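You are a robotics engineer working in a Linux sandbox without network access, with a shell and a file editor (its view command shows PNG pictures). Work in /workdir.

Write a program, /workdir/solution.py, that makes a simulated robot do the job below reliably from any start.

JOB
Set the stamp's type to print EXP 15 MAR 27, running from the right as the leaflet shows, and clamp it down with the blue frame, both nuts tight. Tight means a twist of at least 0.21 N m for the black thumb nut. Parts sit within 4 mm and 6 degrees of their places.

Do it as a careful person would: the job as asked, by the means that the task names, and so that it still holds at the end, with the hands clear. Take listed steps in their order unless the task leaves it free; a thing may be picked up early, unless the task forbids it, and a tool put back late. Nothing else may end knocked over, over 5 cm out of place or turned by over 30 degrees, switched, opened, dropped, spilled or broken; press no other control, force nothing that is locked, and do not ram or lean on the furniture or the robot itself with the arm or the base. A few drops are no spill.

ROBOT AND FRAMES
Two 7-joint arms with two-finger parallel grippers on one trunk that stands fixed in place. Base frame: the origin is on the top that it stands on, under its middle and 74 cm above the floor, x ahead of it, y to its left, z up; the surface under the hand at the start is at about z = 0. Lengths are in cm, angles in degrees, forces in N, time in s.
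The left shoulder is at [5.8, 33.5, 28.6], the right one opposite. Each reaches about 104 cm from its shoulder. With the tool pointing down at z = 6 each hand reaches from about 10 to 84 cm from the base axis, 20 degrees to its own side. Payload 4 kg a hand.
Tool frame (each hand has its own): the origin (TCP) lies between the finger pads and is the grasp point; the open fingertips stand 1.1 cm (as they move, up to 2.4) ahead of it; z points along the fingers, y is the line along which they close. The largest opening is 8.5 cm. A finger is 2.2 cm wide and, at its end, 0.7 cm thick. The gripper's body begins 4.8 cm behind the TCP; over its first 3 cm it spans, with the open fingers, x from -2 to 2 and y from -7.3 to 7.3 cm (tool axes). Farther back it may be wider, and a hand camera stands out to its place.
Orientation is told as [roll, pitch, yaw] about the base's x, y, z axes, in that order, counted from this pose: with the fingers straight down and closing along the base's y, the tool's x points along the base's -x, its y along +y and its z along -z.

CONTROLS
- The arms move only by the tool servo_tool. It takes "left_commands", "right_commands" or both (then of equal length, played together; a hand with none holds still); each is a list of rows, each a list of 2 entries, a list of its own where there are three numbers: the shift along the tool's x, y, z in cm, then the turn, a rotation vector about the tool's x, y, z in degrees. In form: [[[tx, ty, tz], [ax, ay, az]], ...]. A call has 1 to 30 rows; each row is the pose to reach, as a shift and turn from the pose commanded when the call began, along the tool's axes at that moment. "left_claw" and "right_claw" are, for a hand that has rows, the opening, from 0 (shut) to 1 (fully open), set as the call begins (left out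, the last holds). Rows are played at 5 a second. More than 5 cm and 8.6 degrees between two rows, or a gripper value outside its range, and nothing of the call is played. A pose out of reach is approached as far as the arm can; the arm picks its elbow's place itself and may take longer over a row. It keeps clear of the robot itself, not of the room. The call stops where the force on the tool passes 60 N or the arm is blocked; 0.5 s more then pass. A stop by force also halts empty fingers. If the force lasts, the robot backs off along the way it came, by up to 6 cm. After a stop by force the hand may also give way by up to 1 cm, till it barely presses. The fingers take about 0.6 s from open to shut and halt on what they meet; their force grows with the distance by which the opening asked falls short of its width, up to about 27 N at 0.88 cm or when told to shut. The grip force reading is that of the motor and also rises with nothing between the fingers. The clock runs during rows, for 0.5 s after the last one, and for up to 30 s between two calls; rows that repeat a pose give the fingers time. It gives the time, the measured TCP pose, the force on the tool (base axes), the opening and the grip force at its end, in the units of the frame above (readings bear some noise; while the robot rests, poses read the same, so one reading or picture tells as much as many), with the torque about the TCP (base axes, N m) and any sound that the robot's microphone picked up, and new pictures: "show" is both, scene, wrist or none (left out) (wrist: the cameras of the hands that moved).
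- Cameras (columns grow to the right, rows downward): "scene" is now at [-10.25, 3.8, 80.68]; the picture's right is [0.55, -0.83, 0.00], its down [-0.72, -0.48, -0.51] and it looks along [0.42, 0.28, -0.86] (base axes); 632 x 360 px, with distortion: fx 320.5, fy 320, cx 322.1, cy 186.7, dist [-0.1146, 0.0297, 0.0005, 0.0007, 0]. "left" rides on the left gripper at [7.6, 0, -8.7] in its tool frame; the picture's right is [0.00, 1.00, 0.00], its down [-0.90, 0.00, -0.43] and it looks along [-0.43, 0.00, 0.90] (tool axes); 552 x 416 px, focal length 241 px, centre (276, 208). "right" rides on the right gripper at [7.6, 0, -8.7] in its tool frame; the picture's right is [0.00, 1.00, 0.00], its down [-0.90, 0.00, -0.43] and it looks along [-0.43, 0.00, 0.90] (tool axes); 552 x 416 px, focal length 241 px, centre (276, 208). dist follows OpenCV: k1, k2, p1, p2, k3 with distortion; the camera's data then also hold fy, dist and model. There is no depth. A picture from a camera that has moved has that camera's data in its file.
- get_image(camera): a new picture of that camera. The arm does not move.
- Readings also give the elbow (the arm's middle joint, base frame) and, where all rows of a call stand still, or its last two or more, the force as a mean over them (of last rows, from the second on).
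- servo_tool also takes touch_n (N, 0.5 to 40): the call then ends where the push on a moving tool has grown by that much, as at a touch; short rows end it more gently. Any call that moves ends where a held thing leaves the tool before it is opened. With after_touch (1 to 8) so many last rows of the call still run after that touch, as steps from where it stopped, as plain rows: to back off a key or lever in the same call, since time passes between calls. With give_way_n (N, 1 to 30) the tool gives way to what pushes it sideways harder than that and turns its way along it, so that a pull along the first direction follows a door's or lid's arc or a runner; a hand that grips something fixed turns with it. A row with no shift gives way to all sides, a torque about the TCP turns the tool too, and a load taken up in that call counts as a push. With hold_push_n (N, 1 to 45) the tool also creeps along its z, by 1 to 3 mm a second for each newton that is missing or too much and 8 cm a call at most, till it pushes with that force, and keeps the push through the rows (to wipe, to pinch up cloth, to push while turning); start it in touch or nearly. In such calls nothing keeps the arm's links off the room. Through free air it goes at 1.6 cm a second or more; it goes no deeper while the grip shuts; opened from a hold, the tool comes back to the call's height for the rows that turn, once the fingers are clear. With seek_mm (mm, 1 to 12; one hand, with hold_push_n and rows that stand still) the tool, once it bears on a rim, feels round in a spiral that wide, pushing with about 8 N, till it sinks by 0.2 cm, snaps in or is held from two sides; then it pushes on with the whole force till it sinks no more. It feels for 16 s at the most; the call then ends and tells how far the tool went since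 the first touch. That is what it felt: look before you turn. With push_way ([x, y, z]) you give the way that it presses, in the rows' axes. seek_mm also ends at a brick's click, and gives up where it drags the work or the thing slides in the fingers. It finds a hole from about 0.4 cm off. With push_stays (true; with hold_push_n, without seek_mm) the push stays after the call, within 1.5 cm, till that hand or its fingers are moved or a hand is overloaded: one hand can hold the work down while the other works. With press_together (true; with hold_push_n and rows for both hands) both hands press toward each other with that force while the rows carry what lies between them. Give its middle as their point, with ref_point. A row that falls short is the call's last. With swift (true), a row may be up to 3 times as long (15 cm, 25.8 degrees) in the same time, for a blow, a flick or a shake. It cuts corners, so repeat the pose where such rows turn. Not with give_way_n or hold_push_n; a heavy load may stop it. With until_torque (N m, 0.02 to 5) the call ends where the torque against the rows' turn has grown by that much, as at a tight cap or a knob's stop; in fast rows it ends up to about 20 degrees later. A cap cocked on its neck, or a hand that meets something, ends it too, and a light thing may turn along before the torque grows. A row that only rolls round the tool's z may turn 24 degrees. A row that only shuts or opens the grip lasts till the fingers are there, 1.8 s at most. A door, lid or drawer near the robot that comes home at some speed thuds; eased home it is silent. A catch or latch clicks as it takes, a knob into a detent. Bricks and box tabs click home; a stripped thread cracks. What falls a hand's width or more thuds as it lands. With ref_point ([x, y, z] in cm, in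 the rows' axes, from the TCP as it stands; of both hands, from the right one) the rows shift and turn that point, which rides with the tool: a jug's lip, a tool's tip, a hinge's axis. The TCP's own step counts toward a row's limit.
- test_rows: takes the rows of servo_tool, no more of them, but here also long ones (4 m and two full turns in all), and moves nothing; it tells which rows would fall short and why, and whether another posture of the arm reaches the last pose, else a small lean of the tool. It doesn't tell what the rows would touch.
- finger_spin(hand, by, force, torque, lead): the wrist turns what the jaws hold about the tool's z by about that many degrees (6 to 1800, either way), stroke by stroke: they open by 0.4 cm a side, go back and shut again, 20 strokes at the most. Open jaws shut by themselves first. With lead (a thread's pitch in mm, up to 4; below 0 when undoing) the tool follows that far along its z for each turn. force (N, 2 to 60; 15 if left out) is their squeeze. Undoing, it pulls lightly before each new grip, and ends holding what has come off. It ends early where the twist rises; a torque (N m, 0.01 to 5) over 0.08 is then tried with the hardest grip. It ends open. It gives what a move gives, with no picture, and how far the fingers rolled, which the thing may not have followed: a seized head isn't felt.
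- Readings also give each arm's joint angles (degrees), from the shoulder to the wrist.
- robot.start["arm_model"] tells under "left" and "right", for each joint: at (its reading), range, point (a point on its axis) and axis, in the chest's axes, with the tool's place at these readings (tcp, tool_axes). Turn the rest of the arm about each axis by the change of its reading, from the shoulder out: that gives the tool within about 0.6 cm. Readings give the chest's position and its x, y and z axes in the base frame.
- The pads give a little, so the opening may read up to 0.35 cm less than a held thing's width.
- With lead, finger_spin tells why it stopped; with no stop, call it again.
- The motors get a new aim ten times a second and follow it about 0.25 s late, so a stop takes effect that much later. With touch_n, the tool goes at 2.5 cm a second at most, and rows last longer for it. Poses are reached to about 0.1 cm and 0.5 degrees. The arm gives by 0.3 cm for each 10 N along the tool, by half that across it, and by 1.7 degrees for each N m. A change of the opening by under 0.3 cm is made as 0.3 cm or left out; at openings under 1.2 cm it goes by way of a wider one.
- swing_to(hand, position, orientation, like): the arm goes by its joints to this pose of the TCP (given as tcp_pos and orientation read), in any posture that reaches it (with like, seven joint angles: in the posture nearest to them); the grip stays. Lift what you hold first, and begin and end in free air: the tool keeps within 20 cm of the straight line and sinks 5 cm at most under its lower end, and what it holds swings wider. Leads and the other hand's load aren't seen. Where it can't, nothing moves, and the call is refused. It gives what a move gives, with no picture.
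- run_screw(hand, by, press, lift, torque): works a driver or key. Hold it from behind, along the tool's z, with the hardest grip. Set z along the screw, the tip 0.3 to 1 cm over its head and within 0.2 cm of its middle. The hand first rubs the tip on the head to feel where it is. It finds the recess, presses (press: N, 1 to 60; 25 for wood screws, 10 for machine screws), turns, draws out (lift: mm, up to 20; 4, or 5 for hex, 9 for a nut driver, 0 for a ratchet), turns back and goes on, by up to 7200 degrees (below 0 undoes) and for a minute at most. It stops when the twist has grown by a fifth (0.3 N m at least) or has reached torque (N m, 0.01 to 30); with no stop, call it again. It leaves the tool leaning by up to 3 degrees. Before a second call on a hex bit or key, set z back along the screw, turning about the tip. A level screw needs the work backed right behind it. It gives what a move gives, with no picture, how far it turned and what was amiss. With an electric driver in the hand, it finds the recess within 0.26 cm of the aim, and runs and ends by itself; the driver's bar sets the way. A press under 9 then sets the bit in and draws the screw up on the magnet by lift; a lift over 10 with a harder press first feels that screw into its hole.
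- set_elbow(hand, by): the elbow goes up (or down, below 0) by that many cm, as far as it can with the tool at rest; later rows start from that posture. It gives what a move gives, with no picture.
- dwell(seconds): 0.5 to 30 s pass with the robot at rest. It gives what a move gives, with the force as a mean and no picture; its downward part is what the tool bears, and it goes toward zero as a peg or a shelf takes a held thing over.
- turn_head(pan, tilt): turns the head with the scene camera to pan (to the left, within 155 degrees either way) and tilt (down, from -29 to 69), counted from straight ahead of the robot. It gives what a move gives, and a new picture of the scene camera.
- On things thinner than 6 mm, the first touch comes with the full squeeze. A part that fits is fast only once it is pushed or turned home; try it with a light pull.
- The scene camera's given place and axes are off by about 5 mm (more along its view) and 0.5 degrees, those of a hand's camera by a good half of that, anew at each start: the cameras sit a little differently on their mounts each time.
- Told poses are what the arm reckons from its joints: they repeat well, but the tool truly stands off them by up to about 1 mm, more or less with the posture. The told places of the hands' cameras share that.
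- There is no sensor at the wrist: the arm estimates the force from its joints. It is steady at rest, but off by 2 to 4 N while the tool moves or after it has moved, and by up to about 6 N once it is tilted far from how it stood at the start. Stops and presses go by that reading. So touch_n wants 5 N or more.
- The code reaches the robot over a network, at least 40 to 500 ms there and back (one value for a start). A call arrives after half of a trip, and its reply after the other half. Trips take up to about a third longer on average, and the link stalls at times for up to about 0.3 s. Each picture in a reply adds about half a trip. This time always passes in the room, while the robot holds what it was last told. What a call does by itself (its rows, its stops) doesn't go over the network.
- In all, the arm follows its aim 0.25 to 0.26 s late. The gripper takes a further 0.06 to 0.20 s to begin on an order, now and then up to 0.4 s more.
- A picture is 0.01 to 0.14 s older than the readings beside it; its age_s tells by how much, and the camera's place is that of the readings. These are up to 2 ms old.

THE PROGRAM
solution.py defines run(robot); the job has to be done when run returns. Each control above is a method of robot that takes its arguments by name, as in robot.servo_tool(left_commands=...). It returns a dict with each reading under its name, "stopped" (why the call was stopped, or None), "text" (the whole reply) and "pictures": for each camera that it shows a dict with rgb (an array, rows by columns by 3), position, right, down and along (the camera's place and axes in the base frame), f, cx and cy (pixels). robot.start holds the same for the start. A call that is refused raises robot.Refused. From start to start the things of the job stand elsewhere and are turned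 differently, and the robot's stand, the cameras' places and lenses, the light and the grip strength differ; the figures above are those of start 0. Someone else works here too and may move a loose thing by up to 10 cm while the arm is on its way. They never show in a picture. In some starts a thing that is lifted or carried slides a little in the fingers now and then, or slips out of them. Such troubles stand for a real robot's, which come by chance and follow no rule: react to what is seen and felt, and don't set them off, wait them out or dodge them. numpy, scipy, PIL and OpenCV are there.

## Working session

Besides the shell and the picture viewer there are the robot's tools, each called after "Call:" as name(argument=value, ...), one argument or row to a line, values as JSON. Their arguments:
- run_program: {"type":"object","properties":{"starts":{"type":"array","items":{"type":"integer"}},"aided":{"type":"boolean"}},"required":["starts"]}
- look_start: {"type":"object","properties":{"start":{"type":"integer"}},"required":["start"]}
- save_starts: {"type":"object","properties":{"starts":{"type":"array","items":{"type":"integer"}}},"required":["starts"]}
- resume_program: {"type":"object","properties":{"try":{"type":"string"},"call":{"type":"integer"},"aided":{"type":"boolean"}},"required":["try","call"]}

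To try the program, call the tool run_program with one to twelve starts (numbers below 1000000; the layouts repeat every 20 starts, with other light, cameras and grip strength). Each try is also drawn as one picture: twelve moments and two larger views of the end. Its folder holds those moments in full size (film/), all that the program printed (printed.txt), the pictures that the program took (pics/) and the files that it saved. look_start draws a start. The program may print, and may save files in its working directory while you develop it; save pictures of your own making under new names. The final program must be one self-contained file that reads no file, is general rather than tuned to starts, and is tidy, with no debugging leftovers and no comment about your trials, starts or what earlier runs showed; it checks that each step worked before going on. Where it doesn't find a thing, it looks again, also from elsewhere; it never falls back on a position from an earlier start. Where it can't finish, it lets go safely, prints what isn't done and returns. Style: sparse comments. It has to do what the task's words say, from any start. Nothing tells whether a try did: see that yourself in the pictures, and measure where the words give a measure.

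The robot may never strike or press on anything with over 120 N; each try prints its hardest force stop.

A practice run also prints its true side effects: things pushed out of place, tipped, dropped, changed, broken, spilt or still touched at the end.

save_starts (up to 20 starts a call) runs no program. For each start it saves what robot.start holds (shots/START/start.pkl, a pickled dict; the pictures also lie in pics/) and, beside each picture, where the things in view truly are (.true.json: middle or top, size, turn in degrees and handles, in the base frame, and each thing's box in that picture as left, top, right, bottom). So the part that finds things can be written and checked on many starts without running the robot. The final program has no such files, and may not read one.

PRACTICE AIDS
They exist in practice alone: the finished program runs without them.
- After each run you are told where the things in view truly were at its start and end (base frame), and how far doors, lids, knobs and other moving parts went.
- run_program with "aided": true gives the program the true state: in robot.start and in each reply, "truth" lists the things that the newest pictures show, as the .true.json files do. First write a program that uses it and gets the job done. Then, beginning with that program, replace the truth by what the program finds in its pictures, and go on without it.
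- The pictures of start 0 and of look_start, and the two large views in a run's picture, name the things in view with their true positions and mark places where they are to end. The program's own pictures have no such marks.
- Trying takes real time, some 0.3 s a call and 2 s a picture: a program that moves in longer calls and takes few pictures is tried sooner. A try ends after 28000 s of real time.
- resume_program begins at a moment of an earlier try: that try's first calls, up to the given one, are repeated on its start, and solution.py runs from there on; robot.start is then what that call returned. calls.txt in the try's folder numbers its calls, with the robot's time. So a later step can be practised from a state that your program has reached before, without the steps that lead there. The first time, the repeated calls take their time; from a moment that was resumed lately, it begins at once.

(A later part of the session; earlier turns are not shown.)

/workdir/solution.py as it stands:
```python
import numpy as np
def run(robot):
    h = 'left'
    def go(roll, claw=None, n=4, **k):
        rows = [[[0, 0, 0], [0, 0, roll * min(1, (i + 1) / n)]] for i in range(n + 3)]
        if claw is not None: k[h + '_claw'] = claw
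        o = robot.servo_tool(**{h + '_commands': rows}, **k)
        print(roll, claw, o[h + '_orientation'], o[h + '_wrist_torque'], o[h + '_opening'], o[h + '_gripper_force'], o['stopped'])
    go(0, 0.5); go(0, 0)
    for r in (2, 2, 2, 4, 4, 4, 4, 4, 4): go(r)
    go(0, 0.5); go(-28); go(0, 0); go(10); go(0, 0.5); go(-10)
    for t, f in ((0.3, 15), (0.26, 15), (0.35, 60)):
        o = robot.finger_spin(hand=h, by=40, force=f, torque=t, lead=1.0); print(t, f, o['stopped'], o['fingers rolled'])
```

```bash
cd /workdir/dev; wc -l *.py; cat e_job.py
```

```text
   241 a_core.py
   165 b2_read.py
   431 b_see.py
    43 base.py
     8 build.py
    83 c_aided.py
   123 c_plan.py
   292 d_bench.py
    73 d_collect.py
    24 dat.py
    76 dbg.py
    21 e1.py
    23 e2.py
    23 e3.py
    20 e4.py
    13 e5.py
    23 e6.py
    17 e7.py
   430 e_job.py
     6 ed.py
    97 fit0.py
    17 g1.py
    18 g2.py
    18 g3.py
    37 lib.py
    14 mont.py
     7 res.py
    25 sm.py
    19 sv.py
    13 t1.py
    11 t10.py
    10 t11.py
    15 t12.py
    13 t13.py
    51 t2.py
    20 t3.py
    20 t4.py
    27 t5.py
    19 t6.py
    23 t7.py
    12 t8.py
    14 t9.py
    22 vis.py
    20 w1.py
    20 x1.py
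    17 y1.py
    15 y2.py
     9 y3.py
    29 y4.py
    18 y5.py
    15 y6.py
  2800 total


# ---------------------------------------------------------------- the job

LINE = [('EXP', WORD), ('blank', BLANK), ('1', DIGIT), ('5', DIGIT), ('MAR', WORD), ('2', DIGIT), ('7', DIGIT)]
TWIST = 0.35  # N m; the reading is rough, so this stays well over the 0.21 that makes a nut tight


class Job(Bench):
    def __init__(self, robot):
        super().__init__(robot)
        self.held = self.grip = None  # the held part keeps the pose that it was taken from
        self.staged, self.falls = [], []

    def reach_for(self, part, ways):
        """Hovers over the part with the first plan that the arm can follow."""
        tried = []
        for plan in ways:
            hand, take, put = plan.hand, part.pose @ plan.grip.pose, plan.goal @ plan.grip.pose
            if like_any(hand, take, tried):
                continue
            note('plan', part.name, hand.name, 'lean', tilt(take @ DOWN), tilt(put @ DOWN), 'width', plan.grip.width, plan.opening, 'cost', plan.grip.cost)
            route = [take, lifted(part, plan.grip), lifted(part.at(plan.goal), plan.grip), put]
            if self.travel(hand, over(take, max(TRAVEL, take[2, 3] + 3)), plan.opening) and hand.can_follow(route):
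                return plan
            tried.append((hand, take))
            if len(tried) > 6:
                break
        return None

    def take(self, part, plan):
        hand, seen = plan.hand, self.confirm(self.look(), part)
        self.loose.remove(part)
        self.clue = part.centre
        if seen is None:
            raise Mishap
        if seen.name != part.name or gap(seen.pose, part.pose) > 0.6 or angle(seen.pose, part.pose) > 12:
            self.admit(seen)
            self.clue = None
            raise Mishap
        take = seen.pose @ plan.grip.pose
        near, last = over(take, take[2, 3] + 2.6), over(take, take[2, 3] + 0.5)
        if not (hand.move(near, speed=8) and hand.trim(near)) or hand.feel(last, force=8, speed=2.5):
            raise Mishap
        hand.trim(last)
        if hand.feel(take, force=8, speed=1.5) and gap(hand.pose, take) > 0.3:
            raise Mishap
        at = hand.pose
        hand.grip(0)
        note('gripped', hand.opening, plan.grip.width, (inv(take) @ at)[:3, 3])
        if not -0.55 < hand.opening - plan.grip.width < 0.65:
            hand.grip(plan.opening)
            raise Mishap
        along, _, deep = (inv(take) @ at)[:3, 3]
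        self.held, self.grip = seen, plan.grip._replace(pose=plan.grip.pose @ shift(along, 0, deep), width=hand.opening)
        self.carry(lifted(seen, self.grip), speed=8)

    def check_hold(self):
        if self.hand.opening < self.grip.width - 0.5 or 'left the tool' in (self.hand.stopped or ''):
            note('SLIP', self.held.name, self.in_hand().centre)
            self.clue, self.held = self.in_hand().centre, None
            self.falls.append(self.clue)
            raise Mishap

    def in_hand(self):
        return self.held.at(self.hand.pose @ inv(self.grip.pose))

    def carry(self, *poses, speed=15.0):
        arrived = self.hand.move(*poses, speed=speed)
        self.check_hold()
        if not arrived:
            raise Mishap

    def lower(self, goal, start):
        """Lowers the held part from that height over the goal till it bears; tells how high it then still is."""
        hand, end = self.hand, goal @ self.grip.pose
        self.carry(raised(end, start), speed=8)
        hand.trim(raised(end, start))
        self.check_hold()
        if start < 2 or not hand.feel(raised(end, 1.6), force=8, speed=2.0):
            hand.feel(raised(end, 0.03), force=7, speed=1.0)
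        self.check_hold()
        note('lowered', self.held.name, (inv(goal) @ self.in_hand().pose)[:3, 3], hand.force)
        return hand.pose[2, 3] - end[2, 3]

    def let_go(self):
        """Opens the fingers and lifts them off; gives the part as it was left."""
        part, self.held = self.in_hand(), None
        self.hand.grip(self.grip.width + 1.6)
        self.hand.move(over(self.hand.aim, max(TRAVEL + 0.5, self.hand.aim[2, 3] + 3)), speed=8)
        self.clue = part.centre
        return part

    def set_down(self, goal):
        start = self.in_hand()
        self.carry(lifted(start, self.grip), lifted(start.at(goal), self.grip))
        self.lower(goal, 2.5)
        part = self.let_go()
        seen = self.confirm(self.look(), part.at(goal))
        if seen is None:
            return False
        self.admit(seen)
        self.clue = None
        return True

    def withdraw(self):
        """Puts a held part back where it came from, and lifts the hand clear."""
        try:
            if self.held:
                self.set_down(self.held.pose)
        except Mishap:
            if self.held:
                self.hand.feel(raised(self.hand.aim, -self.in_hand().centre[2]), force=8, speed=2.0)
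                self.let_go()
        if self.hand and not self.hand.parked and self.hand.aim[2, 3] < TRAVEL:
            self.hand.move(over(self.hand.aim, TRAVEL + 0.5), speed=8)

    def free_spots(self, part):
        """Roomy spots on the bare table, each with a cost."""
        low, high = sorted(tray.centre[1] for tray in self.trays.values())
        grid = np.array([(x, y, 0.5) for x in range(14, 40, 2) for y in np.arange(low, high, 2)])
        room = np.min([thing.distance(grid) for thing in self.obstacles(but=part)], axis=0)
        costs = 2 * np.maximum(0, 7 - room) + 0.05 * np.linalg.norm(grid - part.centre, axis=1) + 0.15 * np.abs(grid[:, 1])
        spots = []
        for k in np.argsort(costs):
            if room[k] > 3 and len(spots) < 10 and all(np.linalg.norm(grid[k] - spot) > 5 for spot, _ in spots):
                spots.append((grid[k] * [1, 1, 0], costs[k]))
        return spots

    def staging_goals(self, part, attitude, spots, things):
        """Poses in that attitude on the spots; if it isn't upright, only those from which it can be turned further."""
        shape = part.shape
        goals = [(shape.standing(turn(z=yaw) @ attitude, spot), cost) for spot, cost in spots for yaw in range(0, 360, 30)]
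        goals = [goal for goal in goals if clearance(apply(raised(goal[0], 0.5), shape.edges.reshape(-1, 3)), things) > 0.45]
        if tilt(attitude) < 1:
            return goals
        further = shape.rests[:1] if tilt(attitude) < 150 else shape.rests[1:-1]
        onward = [grip for rest in further for grip in turning_grips(part.at(shape.standing(attitude, (0, 0, 0))), rest, [], 0.1)
                  if tilt(rest @ grip.pose @ DOWN) < 55]
        goals = [goal for goal in goals if not any(gap(goal[0], pose) < 8 and angle(goal[0], pose) < 40 for pose in self.staged)]

        def handy(T, width):
            return (min(effort(hand, T) for hand in self.hands) < 2.5
                    and all(finger_room(shift(x, y) @ T, width, things, 0.1) > 1 for x, y in product((0.7, -0.7), repeat=2)))

        return [(goal, cost) for goal, cost in goals if any(handy(goal @ grip.pose, grip.width) for grip in onward[:12])]

    def restaging_plans(self, part):
        """Ways to bring the part to a free spot: upright if that can be done in one go, else a step nearer to it."""
        shape, things, spots = part.shape, self.obstacles(but=part), self.free_spots(part)
        lying = [rest @ turn(z=yaw) for rest in shape.rests[1:] for yaw in ((0, 180) if tilt(rest) < 150 else (0,))]
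        lying.sort(key=lambda attitude: (tilt(attitude) > 150, -attitude[2, :3] @ part.pose[2, :3]))
        for margin in (0.1, -0.15, -0.35):
            for attitude in shape.rests[:1] + (lying if tilt(part.pose) > 30 else []):
                if grips := turning_grips(part, attitude, things, margin):
                    yield from plans(self.hands, self.hand, part, grips, self.staging_goals(part, attitude, spots, things), things, margin)

    def deliver(self, shape, name, goals, finish):
        """Finds the part and takes it till `finish` succeeds with it, setting it up anew where it lies badly."""
        for _ in range(15):
            part = self.find(shape.material, name)
            try:
                plan = None
                if part.name == name and tilt(part.pose) < (30 if shape is FRAME else 8):
                    ways = plans(self.hands, self.hand, part, top_grips(shape), [(goal, 0) for goal in goals()], self.obstacles(but=part))
                    plan = self.reach_for(part, ways)
                if plan:
                    self.take(part, plan)
                    if finish(plan.goal):
                        self.clue = None
                        return
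                    self.withdraw()
                    if self.last_piece_upset(self.check_holder()):
                        return
                elif plan := self.reach_for(part, self.restaging_plans(part)):
                    self.take(part, plan)
                    self.staged.append(plan.goal)
                    self.set_down(plan.goal)
                else:
                    self.loose.remove(part)
                    self.clue = part.centre
            except Mishap:
                note('mishap')
                self.withdraw()
                if self.clue is not None and self.holder.distance(self.clue[None])[0] < 8:
                    self.check_holder()
        raise Failed('it went wrong too often')

    def last_piece_upset(self, view):
        """Strikes the piece that was set last from the line if it no longer stands there."""
        if not 0 < len(self.fitted) < len(LINE) or self.stands_set(view, self.fitted[-1]):
            return False
        self.clue = self.fitted.pop().centre
        return True

    def check_holder(self):
        """Looks at the holder from above, and finds it anew if it has been moved."""
        view = self.view_of(self.holder.centre, 21.0)
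        if view is None or not self.measure_holder(view):
            self.find_holder(self.overview())
            view = self.look()
        return view

    def bring_over(self, goal, aside=(0, 0)):
        """Carries the held part over its goal, or beside it, and measures the holder; gives the goal as it then is."""
        local = inv(self.holder.pose) @ goal
        self.carry(lifted(self.held.at(shift(*aside[:2]) @ goal), self.grip))
        view = self.look()
        self.check_hold()
        if not self.measure_holder(view, [self.in_hand()]):
            self.withdraw()
            self.check_holder()
            raise Mishap
        return self.holder.pose @ local, view

    def off_by(self, goal, x, y):
        return shift(*(self.holder.pose[:3, :3] @ [x, y, 0])) @ goal

    def seat(self, goal, play, start, within):
        """Lowers the held part into a close fit, each time where that is likeliest after what has blocked it."""
        spots = np.array(list(product(np.arange(-0.45, 0.46, 0.03), repeat=2)))
        odds = (1 + np.square(spots / 0.17).sum(axis=1)) ** -3

        def fits(offset):
            return np.exp(-np.linalg.norm((spots - offset) / play, axis=1) ** 3)

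        for _ in range(12):
            height = self.lower(self.off_by(goal, *max(spots, key=lambda spot: fits(spot) @ odds)), start)
            if height < within:
                return True
            odds *= 1 - 0.85 * fits(((self.in_hand().pose - goal)[:3, 3] @ self.holder.pose[:3, :3])[:2])
            start = min(start, height + 0.7)
            self.carry(raised(self.hand.aim, 0.7), speed=8)
        return False

    def stands_set(self, view, part):
        """Whether the view shows this piece upright in its place in the slot."""
        seen = self.confirm(view, part)
        return seen is not None and seen.name == part.name and gap(seen.pose, part.pose) < 0.5 and angle(seen.pose, part.pose) < 8

    def set_type(self, name, shape):
        width = shape.size[0]
        edge = SLOT_END - sum(part.shape.size[0] for part in self.fitted)
        place = shift(edge - width / 2, 0, SLOT_FLOOR)
        play = min(0.35, (edge - width + SLOT_END) / 2)

        def insert(goal):
            if not self.seat(self.bring_over(goal)[0], (0.2, 0.12), 3.3, 0.7):
                return False
            short = (inv(self.holder.pose @ place) @ self.in_hand().pose)[0, 3]
            self.hand.feel(self.off_by(raised(self.hand.aim, 0.05), 0.05 - short, 0), force=6, speed=0.6)
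            self.let_go()
            view = self.look()
            self.measure_holder(view, [Part(shape, self.holder.pose @ place)])
            part = Part(shape, self.holder.pose @ place, name)
            if done := self.stands_set(view, part):
                self.fitted.append(part)
            return done

        if shape is BLANK and (blank := self.find('brass', name)).name == name:
            if sum(part.pose[:3, 0] @ blank.pose[:3, 0] for part in self.loose if part.shape in GLYPHS) < 0:
                blank.pose = blank.pose @ turn(z=180)
        self.deliver(shape, name, lambda: [self.holder.pose @ shift(x=-play) @ place], insert)

    def set_line(self):
        for _ in range(2 * len(LINE)):
            note('STEP type', LINE[len(self.fitted)][0])
            self.set_type(*LINE[len(self.fitted)])
            if len(self.fitted) == len(LINE):
                return
        raise Failed("the pieces don't stay set")

    def lay_frame(self):
        def lay(goal):
            across = self.holder.pose[:3, 1]
            goal, view = self.bring_over(goal, np.copysign(6, across @ (self.hand.pose - goal)[:3, 3]) * across)
            frame, support = fit_edges([view], self.in_hand(), (0.3, 0.1, 0.4, 2, 3, 0.5), (8, 5, 3, 2, 1.5))
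            note('frame in hand', (inv(self.in_hand().pose) @ frame.pose)[:3, 3], rotvec(inv(self.in_hand().pose) @ frame.pose), support)
            if support > 0.5:
                self.grip = self.grip._replace(pose=inv(frame.pose) @ self.hand.pose)
            self.carry(lifted(self.held.at(goal), self.grip))
            if not self.seat(goal, (0.12, 0.1), 2.1, 0.45):
                return False
            self.let_go()
            self.fitted.append(Part(FRAME, self.holder.pose @ shift(z=FRAME_SEAT), 'frame'))
            if not self.frame_seated(self.check_holder()):
                self.fitted.pop()
                return False
            return True

        self.deliver(FRAME, 'frame', lambda: [self.holder.pose @ shift(z=FRAME_SEAT + 0.6) @ turn(z=yaw) for yaw in (0, 180)], lay)

    def frame_seated(self, view):
        """Whether the frame shows on its seat rather than with an end held up."""
        frame = self.fitted[len(LINE)]
        patches = [Patch(view, 'blue', frame.centre, FRAME.radius + 2, self.things(but=frame))]
        ends = list(product((0, 1.1, 2.2), repeat=2))
        agree = [overlap(patches, frame.at(frame.pose @ shift(z=(a + b) / 2) @ turn(y=bearing([2 * STUD, a - b])))) for a, b in ends]
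        note('frame seat', np.array(agree))
        return agree[0] > max(0.65, max(agree) - 0.02)

    def nut_height(self, view, x):
        """How high the nut on this stud stands; None if there is none."""
        others = [thing for thing in self.things() if thing.shape is not NUT]
        nuts = [Part(NUT, self.holder.pose @ shift(x, 0, z)) for z in (NUT_SEAT, THREAD_START, STUD_TOP - 0.2)]
        patches = [Patch(view, 'black', nuts[1].centre, 3.0, others)]
        nut, merit = max((settle([view], patches, nut, (0.05, 0.05, 0.4, 0.01, 0.01, 0.01), others) for nut in nuts), key=lambda fit: fit[1])
        note('nut height', (inv(self.holder.pose) @ nut.pose)[:3, 3], merit)
        return (inv(self.holder.pose) @ nut.pose)[2, 3] if merit > 0.65 else None

    def stud_offset(self, view, x):
        """How far this stud shows, against the frame, from where the holder's pose puts it."""
        stud = Part(STUD_END, self.holder.pose @ shift(x))
        patch = Patch(view, 'bare', stud.centre, 1.6, [self.in_hand()])
        patch.weight *= cv2.erode(patch.cover(self.fitted[len(LINE)]), round_kernel(9))
        seen = fit_outline([patch], stud, (0.2, 0.2, 0.01, 0.01, 0.01, 0.01), rounds=8)
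        note('stud', seen.centre, seen.centre - stud.centre, overlap([patch], seen))
        return (seen.centre - stud.centre) * (overlap([patch], seen) > 0.55 and gap(seen.pose, stud.pose) < 0.5)

    def start_nut(self, x):
        def put_on(goal):
            goal, view = self.bring_over(goal, -2.2 * (goal @ self.grip.pose)[:3, 0])
            goal = shift(*self.stud_offset(view, x)) @ goal
            self.carry(lifted(self.held.at(goal), self.grip), speed=8)
            if not self.seat(goal, (0.11, 0.11), 1.6, 0.6):
                return False
            nut = self.let_go()
            view = self.look()
            self.measure_holder(view, [nut])
            height = self.nut_height(view, x)
            if height is None or height > THREAD_START + 0.5:
                return False
            self.fitted.append(Part(NUT, self.holder.pose @ shift(x, 0, THREAD_START), 'nut'))
            return True

        self.deliver(NUT, 'nut', lambda: [self.holder.pose @ shift(x, 0, THREAD_START) @ turn(z=yaw) for yaw in range(0, 360, 30)], put_on)

    def straddle_nut(self, x):
        """Hovers over the nut on this stud, with the tool along it, and tells how high the nut stands."""
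        for _ in range(2):
            options = []
            for hand, yaw in product(self.hands, range(0, 360, 30)):
                T = self.holder.pose @ shift(x, 0, TRAVEL + 0.5) @ turn(z=yaw) @ DOWN
                if clearance(apply(raised(T, -3.3), hand_points(4.2)), self.limits) > 0.5:
                    options.append((effort(hand, raised(T, -3.3)) + 3 * (hand is not self.hand), hand, T))
            for cost, hand, T in sorted(options, key=lambda option: option[0])[:8]:
                if cost < np.inf and self.travel(hand, T, 4.2) and hand.can_follow([raised(T, -3.4)]):
                    view = self.look()
                    if self.measure_holder(view):
                        return self.nut_height(view, x)
                    break
            self.check_holder()
        raise Failed('no hand gets over the nut')

    def spin(self, degrees, torque):
        """Turns the nut between the fingers on; tells whether the twist rose to that torque."""
        hand = self.hand
        hand.read(self.robot.finger_spin(hand=hand.name, by=degrees, force=15, torque=torque, lead=1.0))
        hand.aim = hand.pose
        return 'twist' in (hand.stopped or '')

    def tighten(self, x):
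        twisted = False
        for _ in range(6):
            height = self.straddle_nut(x)
            if height is None:
                raise Failed("the nut isn't on its stud")
            if twisted and height < NUT_SEAT + 0.3:
                return
            hand, twisted = self.hand, False
            for _ in range(4):
                at = shift(*apply(self.holder.pose, [x, 0, max(height, NUT_SEAT + 0.15) + 0.4 + tip_length(2.75)]))
                at = at @ turn(z=bearing(hand.pose[:3, 0])) @ DOWN
                if hand.feel(at, force=10, speed=2.5) and gap(hand.pose, at) > 0.5:
                    break
                hand.trim(at)
                if self.spin(1800, 0.2):
                    twisted = any([self.spin(60, TWIST) for _ in range(2)])
                    break
                if hand.stopped:
                    break
                height = max(NUT_SEAT, height - 0.22)
            hand.move(raised(hand.aim, TRAVEL + 0.5 - hand.aim[2, 3]), speed=8)
        raise Failed("the nut doesn't come down tight")

    def restore_spares(self):
        """Stands spare type that a falling part has knocked about back in its place."""
        for name, home in list(self.homes.items()):
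            shape = next((shape for shape in GLYPHS if name in GLYPHS[shape]), None)
            if shape and (name, shape) not in LINE and any(np.linalg.norm((fall - home[:3, 3])[:2]) < 12 for fall in self.falls):
                self.clue = home[:3, 3]
                part = self.find('brass', name)
                if part.name != name or gap(part.pose, home) > 3.5 or angle(part.pose, home) > 22:
                    self.deliver(shape, name, lambda: [home], self.set_down)

    def check_stamp(self):
        view = self.check_holder()
        if not self.frame_seated(view):
            raise Failed("the frame doesn't lie flat")
        for part in self.fitted[:len(LINE)]:
            seen, sure = read([view], part)
            note('read', part.name, seen.name, sure)
            if seen.name not in (part.name, None) or angle(seen.pose, part.pose) > 90:
                raise Failed(f"the place of the type {part.name} reads wrong")

    def steps(self):
        yield 'finding the things', self.survey
        yield 'setting the type', self.set_line
        yield 'laying the frame on', self.lay_frame
        for side, x in (('right', STUD), ('left', -STUD)):
            yield f'putting the {side} nut on', partial(self.start_nut, x)
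            yield f'tightening the {side} nut', partial(self.tighten, x)
        yield 'checking the stamp', self.check_stamp
        yield 'tidying the spare type', self.restore_spares


def run(robot):
    job = Job(robot)
    steps = list(job.steps())
    try:
        while steps:
            note('STEP', steps[0][0])
            steps[0][1]()
            steps.pop(0)
        print('Done: the type is set for EXP 15 MAR 27 and clamped, both nuts tight.')
    except (Failed, robot.Refused) as reason:
        print(f'Stopped at {steps[0][0]}: {reason}. Not done: ' + ', '.join(label for label, _ in steps) + '.')
        job.withdraw()
    for hand in job.hands:
        hand.park()
```

```bash
cd /workdir/dev; cat build.py; cat a_core.py; cat dbg.py; cat ed.py; cat sm.py
```

```text
import sys,re
s=''.join(open('/workdir/dev/%s.py'%f).read() for f in('a_core','b_see','b2_read','c_plan','d_bench','e_job'))
if 'final' in sys.argv:
    s=''.join(l for l in s.splitlines(True) if not re.match(r'\s*note\(',l))
else:
    s+=open('/workdir/dev/dbg.py').read()
    for f in sys.argv[1:]: s+=open('/workdir/dev/%s.py'%f).read()
open('/workdir/solution.py','w').write(s); compile(s,'solution.py','exec'); print(len(s.splitlines()),'lines')
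"""Sets the date stamp's type, clamps it with the blue frame and tightens both nuts.

Lengths are in cm, angles in degrees; poses are 4 x 4 matrices in the base frame.
"""
from collections import namedtuple
from functools import lru_cache, partial
from itertools import product

import cv2
import numpy as np
from scipy.ndimage import gaussian_filter1d
from scipy.spatial import ConvexHull
from scipy.spatial.transform import Rotation


class Failed(Exception):
    """A step can't be done."""


class Mishap(Exception):
    """A part isn't where it should be, in the hand or on the table."""


# ---------------------------------------------------------------- geometry

def wrap(angle):
    return (angle + 180.0) % 360.0 - 180.0


def turn(x=0.0, y=0.0, z=0.0):
    T = np.eye(4)
    T[:3, :3] = cv2.Rodrigues(np.radians([x, y, z]))[0]
    return T


def shift(x=0.0, y=0.0, z=0.0):
    T = np.eye(4)
    T[:3, 3] = x, y, z
    return T


def inv(T):
    return np.linalg.inv(T)


def apply(T, points):
    return np.asarray(points, float) @ T[:3, :3].T + T[:3, 3]


def rotvec(T):
    return Rotation.from_matrix(T[:3, :3]).as_rotvec(degrees=True)


def bearing(v):
    return np.degrees(np.arctan2(v[1], v[0]))


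def gap(A, B):
    return np.linalg.norm(A[:3, 3] - B[:3, 3])


def angle(A, B):
    return np.linalg.norm(rotvec(inv(A) @ B))


def tilt(T):
    return np.degrees(np.arccos(np.clip(T[2, 2], -1, 1)))


def raised(T, height):
    return shift(z=height) @ T


def over(T, height):
    """The tool pose at that height, or higher, from which open fingers come down to T."""
    way = np.array([0, 0, 1.0]) - T[2, 1] * T[:3, 1]
    return shift(*(way * max(0, height - T[2, 3]) / way[2])) @ T


# ---------------------------------------------------------------- arms

DOWN = turn(x=180)
UPPER_ARM, FOREARM, WRIST_TO_TCP = 42.08, 31.43, 30.95
NEAREST, FARTHEST = 25.2, 72.0
ROW_TIME = 0.2


def tip_length(opening):
    """How far the fingertips stand ahead of the TCP."""
    return np.sqrt(5.72 ** 2 - (opening / 2 - 0.54) ** 2) - 3.3


def lean_and_heading(T):
    axis = np.cross([0, 0, -1.0], T[:3, 2])
    size = np.linalg.norm(axis)
    lean = axis / max(size, 1e-9) * np.degrees(np.arctan2(size, -T[2, 2]))
    return lean, bearing((turn(*-lean) @ T)[:3, 0])


class Hand:
    def __init__(self, robot, name):
        self.robot, self.name = robot, name
        self.side = 1 if name == 'left' else -1
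        axis = robot.start['arm_model'][name]['point'][0]
        self.shoulder = np.add(robot.start['chest position'], [axis[0], axis[1], 0])
        self.mount, self.mount_support = None, 0.0
        self.parked = False
        self.read(robot.start)
        self.aim = self.pose

    def read(self, reply):
        angles = reply[self.name + '_orientation']
        self.pose = shift(*reply[self.name + '_tcp_pos'])
        self.pose[:3, :3] = Rotation.from_euler('xyz', angles, degrees=True).as_matrix() @ np.diag([-1, 1, -1])
        self.opening = reply[self.name + '_opening']
        self.force = np.array(reply[self.name + '_contact_force'])
        self.stopped = reply['stopped']
        return reply

    def reach(self, T):
        return T[:3, 3] - WRIST_TO_TCP * T[:3, 2] - self.shoulder

    def posture(self, T):
        """Joint angles for this tool pose with the elbow straight up."""
        w = self.reach(T)
        d, a, b = np.linalg.norm(w), UPPER_ARM, FOREARM
        bend = 180 - np.degrees(np.arccos(np.clip((a * a + b * b - d * d) / (2 * a * b), -1, 1)))
        lift = np.degrees(np.arccos(w[2] / d) - np.arccos(np.clip((a * a + d * d - b * b) / (2 * a * d), -1, 1)))
        W = inv(turn(z=bearing(w)) @ turn(y=lift + bend)) @ T
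        twist, pitch = bearing(W[:2, 2]), np.degrees(np.arccos(np.clip(W[2, 2], -1, 1)))
        roll = wrap(bearing([-W[2, 0], W[2, 1]]) - 180)
        return [-self.side * bearing(w), lift, 0.0, bend, self.side * twist, pitch, self.side * roll]

    def strain(self, T):
        """A cost that grows toward the arm's limits; infinite beyond them."""
        d, q = np.linalg.norm(self.reach(T)), self.posture(T)
        if not NEAREST <= d <= FARTHEST or abs(q[6]) > 160 or not 8 < q[5] < 112 or abs(q[4]) > 110:
            return np.inf
        return max(0, d - 69.5) + max(0, 27 - d) + abs(q[6]) / 60

    def between(self, A, B, fractions):
        """Poses on the way from A to B that keep the wrist within its ranges."""
        (lean_a, head_a), (lean_b, head_b) = lean_and_heading(A), lean_and_heading(B)
        az_a, az_b = bearing(self.reach(A)), bearing(self.reach(B))
        sweep = wrap(head_b - az_b) - wrap(head_a - az_a) + az_b - az_a
        if abs(wrap(sweep)) < 30:
            sweep = wrap(sweep)
        nearest = min(NEAREST + 0.5, np.linalg.norm(self.reach(A)), np.linalg.norm(self.reach(B)))
        poses = []
        for s in fractions:
            T = shift(*(A[:3, 3] * (1 - s) + B[:3, 3] * s))
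            T = T @ turn(*(lean_a * (1 - s) + lean_b * s)) @ turn(z=head_a + sweep * s) @ DOWN
            w = self.reach(T)
            if np.linalg.norm(w) < nearest:
                T[:2, 3] += w[:2] * (np.sqrt(nearest ** 2 - w[2] ** 2) / np.linalg.norm(w[:2]) - 1)
            poses.append(T)
        return poses

    def path(self, A, B, speed, eased):
        probe = self.between(A, B, np.linspace(0, 1, 9))
        steps = [inv(P) @ Q for P, Q in zip(probe, probe[1:])]
        rows = 8 * max(max(np.linalg.norm(S[:3, 3]) / (speed * ROW_TIME), np.linalg.norm(rotvec(S)) / 7.5)
                       for S in steps)
        count = int(np.ceil(rows * (1.3 if eased else 1.0) + 1e-6))
        s = np.arange(1, count + 1) / count
        return self.between(A, B, s - 0.045 * np.sin(2 * np.pi * s) if eased else s)

    def rows(self, poses):
        steps = [inv(self.aim) @ T for T in poses]
        return [[S[:3, 3].tolist(), rotvec(S).tolist()] for S in steps]

    def play(self, poses, opening=None, **options):
        """Plays the poses as rows; tells whether they ran to the end."""
        self.parked = False
        if opening is not None:
            options[self.name + '_claw'] = float(np.clip(opening / 8.5, 0, 1))
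        for k in range(0, len(poses), 22):
            part = poses[k:k + 22]
            reply = self.read(self.robot.servo_tool(**{self.name + '_commands': self.rows(part)}, **options))
            if self.stopped or gap(self.pose, part[-1]) > 1.0 or 'out of reach' in reply['text']:
                self.aim = self.pose
                return False
            self.aim = part[-1]
        return True

    def move(self, *goals, speed=20.0, hold=1, **options):
        poses = []
        for A, B in zip((self.aim,) + goals, goals):
            poses += self.path(A, B, speed, eased=speed > 5)
        return self.play(poses + [goals[-1]] * hold, **options) and gap(self.pose, goals[-1]) < 0.6

    def grip(self, opening):
        return self.play([self.aim] * 2, opening)

    def trim(self, goal):
        """Takes out what the arm stands off the goal, sideways first of all."""
        for _ in range(2):
            error = goal[:3, 3] - self.pose[:3, 3]
            if np.abs(error * [1, 1, 0.5]).max() < 0.075:
                break
            if not self.play([shift(*error) @ self.aim] * 2):
                return False
        self.aim = goal
        return gap(self.pose, goal) < 0.3

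    def look(self):
        return self.read(self.robot.servo_tool(**{self.name + '_commands': self.rows([self.aim])}, show='wrist'))

    def feel(self, goal, force=6.0, speed=1.0):
        """Creeps toward the goal; tells whether something was met on the way."""
        return not self.play(self.path(self.aim, goal, speed, eased=False), touch_n=force)

    def can_follow(self, goals):
        poses = [T for A, B in zip([self.aim] + goals, goals) for T in self.between(A, B, [0.34, 0.67, 1.0])]
        reply = self.robot.test_rows(**{self.name + '_commands': self.rows(poses)})
        return 'would fall short' not in reply['text']

    def swing(self, T):
        angles = Rotation.from_matrix(T[:3, :3] @ np.diag([-1, 1, -1])).as_euler('xyz', degrees=True)
        try:
            self.read(self.robot.swing_to(hand=self.name, position=T[:3, 3].tolist(), orientation=angles.tolist(),
                                          like=[float(q) for q in self.posture(T)]))
        except self.robot.Refused:
            return False
        self.parked = False
        self.aim = self.pose
        return not self.stopped and gap(self.pose, T) < 1.0

    def park(self):
        """Folds the arm up over its own base, clear of the work and the other arm."""
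        if self.parked:
            return
        high = raised(self.aim, max(0, 20 - self.aim[2, 3]))
        if high[0, 3] > 40:
            high = raised(high, max(0, 36 - high[2, 3]))
            self.move(high)
            high = shift(x=40 - high[0, 3]) @ high
        if gap(high, self.aim) > 0.1:
            self.move(high)
        rest = shift(*self.shoulder) @ turn(z=-10) @ shift(32, 0, 33) @ DOWN @ turn(y=30)
        self.parked = self.swing(rest) or self.move(rest)


import pickle as _pickle, time as _time, traceback as _tb
_S = dict(truth={}, views=[], n=0, t0=_time.time())
def _fmt(a):
    if isinstance(a, (tuple, list)): return '(' + ' '.join(map(_fmt, a)) + ')'
    if isinstance(a, np.ndarray): return '[' + ' '.join('%.2f' % v for v in a.ravel()) + ']'
    if isinstance(a, (float, np.floating)): return '%.2f' % a
    return str(a)
def _say(*a):
    with open('log.txt', 'a') as f: print(*a, file=f)
def note(*a):
    _say('  *', *map(_fmt, a))


class _Log:
    def __init__(self, robot):
        self._r = robot; self.upd(robot.start)
    def upd(self, o):
        K = _S['truth']
        for t in o.get('truth', []):
            k = t['name']
            if 'nut' in k:
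                c = sorted([n for n in ('nut0', 'nut1') if n in K], key=lambda n: np.linalg.norm(np.subtract(K[n]['centre'], t['centre'])))
                d = [np.linalg.norm(np.subtract(K[n]['centre'], t['centre'])) for n in c]
                k = c[0] if c and d[0] < 1 else 'nut%d' % len(c) if len(c) < 2 else _S.get('nutmov', c[0]) if K[_S.get('nutmov', c[0])]['centre'][2] != 3.8 else [n for n in c if n != _S.get('nutmov')][0]
                if c and d[0] >= 1 and len(c) == 2: _S['nutmov'] = k
            if k not in K or K[k]['centre'] != t['centre'] or abs(K[k]['yaw'] - t['yaw']) > .5 or K[k]['tilt'] != t['tilt']:
                _say('  T', k, t['centre'], t['yaw'], t['tilt'])
            K[k] = t
    def __getattr__(self, name):
        f = getattr(self._r, name)
        if name in ('start', 'Refused'): return f
        def call(**kw):
            _S['n'] += 1; n = _S['n']
            try:
                o = f(**kw)
            except self._r.Refused as e:
                _say('#%d %s REFUSED %s' % (n, name, e)); raise
            h = kw.get('hand') or ('left' if 'left_commands' in kw else 'right' if 'right_commands' in kw else None)
            if name == 'test_rows':
                if 'would fall short' in o['text']: _say('#%d test %s %s' % (n, h, o['text'][:300].replace('\n', ' ')))
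            elif h:
                extra = ' '.join('%s=%s' % (k[-5:], np.round(v, 2)) for k, v in kw.items() if k.endswith('claw') or k in ('touch_n', 'by', 'torque'))
                _say('#%d %.0fs %s %s %s %s F%s o%.2f J%s E%s %s %s %s %s' % (n, o['clock'], name[:5], h[0], o[h + '_tcp_pos'], o[h + '_orientation'], o[h + '_contact_force'], o[h + '_opening'],
                      [round(q) for q in o[h + '_joint angles']], [round(q) for q in o[h + '_elbow']], extra, 'LOOK%d' % len(_S['views']) if kw.get('show') else '', (o['stopped'] or '')[:90],
                      [l for l in o['text'].split('\n') if not l.startswith(('left joints', 'right joints', 'left_', 'right_', 'clock', 'chest', 'head', 'stopped', 'pictures', 'saved'))] or ''))
            else:
                _say('#%d %s %s' % (n, name, kw))
            self.upd(o)
            return o
        return call

_init = View.__init__
def _vinit(self, picture, camera, tool=None, opening=None):
    _init(self, picture, camera, tool, opening)
    if tool is not None or 'dist' in picture:
        p = {k: v for k, v in picture.items() if k != 'rgb'}
        job = _S.get('job')
        names = {id(v): k for k, v in globals().items() if isinstance(v, Shape)}
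        p.update(png=cv2.imencode('.png', picture['rgb'])[1], C=camera, pose=tool, opening=opening, truth=dict(_S['truth']), call=_S['n'],
                 things=[(names[id(t.shape)], t.pose.copy(), t.name) for t in job.things()], held=job.held and (names[id(job.held.shape)], job.in_hand().pose, job.held.name))
        _S['views'].append(p)
View.__init__ = _vinit
_jinit = Job.__init__
def _ji(self, robot):
    _jinit(self, robot); _S['job'] = self
Job.__init__ = _ji
_run = run
def run(robot):
    try:
        _run(_Log(robot))
    except Exception:
        print(_tb.format_exc()[-1200:]); _say(_tb.format_exc())
    _say('cpu %.0f real %.0f' % (_time.process_time(), _time.time() - _S['t0']))
    _pickle.dump(_S['views'], open('views.pkl', 'wb'))
def sub(f,a,b):
    f='/workdir/dev/'+f
    s=open(f).read(); assert s.count(a)==1,(f,a,s.count(a)); open(f,'w').write(s.replace(a,b))
def between(f,a,b,new):
    f='/workdir/dev/'+f
    s=open(f).read(); assert s.count(a)==1,(f,a,s.count(a)); i=s.index(a); j=s.index(b,i+1) if b else len(s); open(f,'w').write(s[:i]+new+s[j:])
import sys,glob,re
for d in sorted(glob.glob('/workdir/runs/%s*'%sys.argv[1])):
    L=open(d+'/log.txt').read().split('\n'); out=[]; step=''; low={}; hs=[]; cf=[]
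    for l in L:
        if 'STEP' in l: step=l.split('STEP')[1].strip().replace('putting the ','').replace('tightening the ','T-').replace('laying the ','').replace(' on','').replace('type ','')
        elif 'lowered' in l: low[step]=low.get(step,0)+1
        elif '* holder' in l: hs.append(float(l.split()[-1]))
        if '* confirm' in l:
            m=float(l.split()[-1]); cf.append(m)
        if 'SLIP' in l: out.append('%s:SLIP%s'%(step,re.sub(r'\.\d+','',l[l.index('['):])))
        if 'mishap' in l: out.append(step+':mishap')
        if 'REFUSED' in l: out.append(step+':REFUSED')
        if re.search(r'#\d+ test',l): out.append(step+':short')
        if '* inspect' in l: out.append('%s:insp%s'%(step,l.split()[-1]))
        if '* plan' in l:
            a=l.split(); i=a.index('lean')
            if float(a[i+1])>1 or float(a[i+2])>1: out.append('%s:lean%.0f/%.0f'%(step,float(a[i+1]),float(a[i+2])))
        if 'found holder' in l and step!='finding the things': out.append(step+':refind')
        if re.search('blocked|passed|out of reach',l) and l.startswith('#') and ' test ' not in l: out.append(step+':'+l.split()[0]+'BLOCK')
        if 'Traceback' in l: out.append('CRASH')
    o=[]
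    for x in out:
        if o and o[-1][0]==x: o[-1][1]+=1
        else: o.append([x,1])
    print(d.split('/')[-1],L[-2][-9:],'hold %.2f'%min(hs or [0]),'conf %.2f'%min(cf or [0]),{k:v for k,v in low.items() if v>1},' '.join(x+('x%d'%n if n>1 else '') for x,n in o))
```

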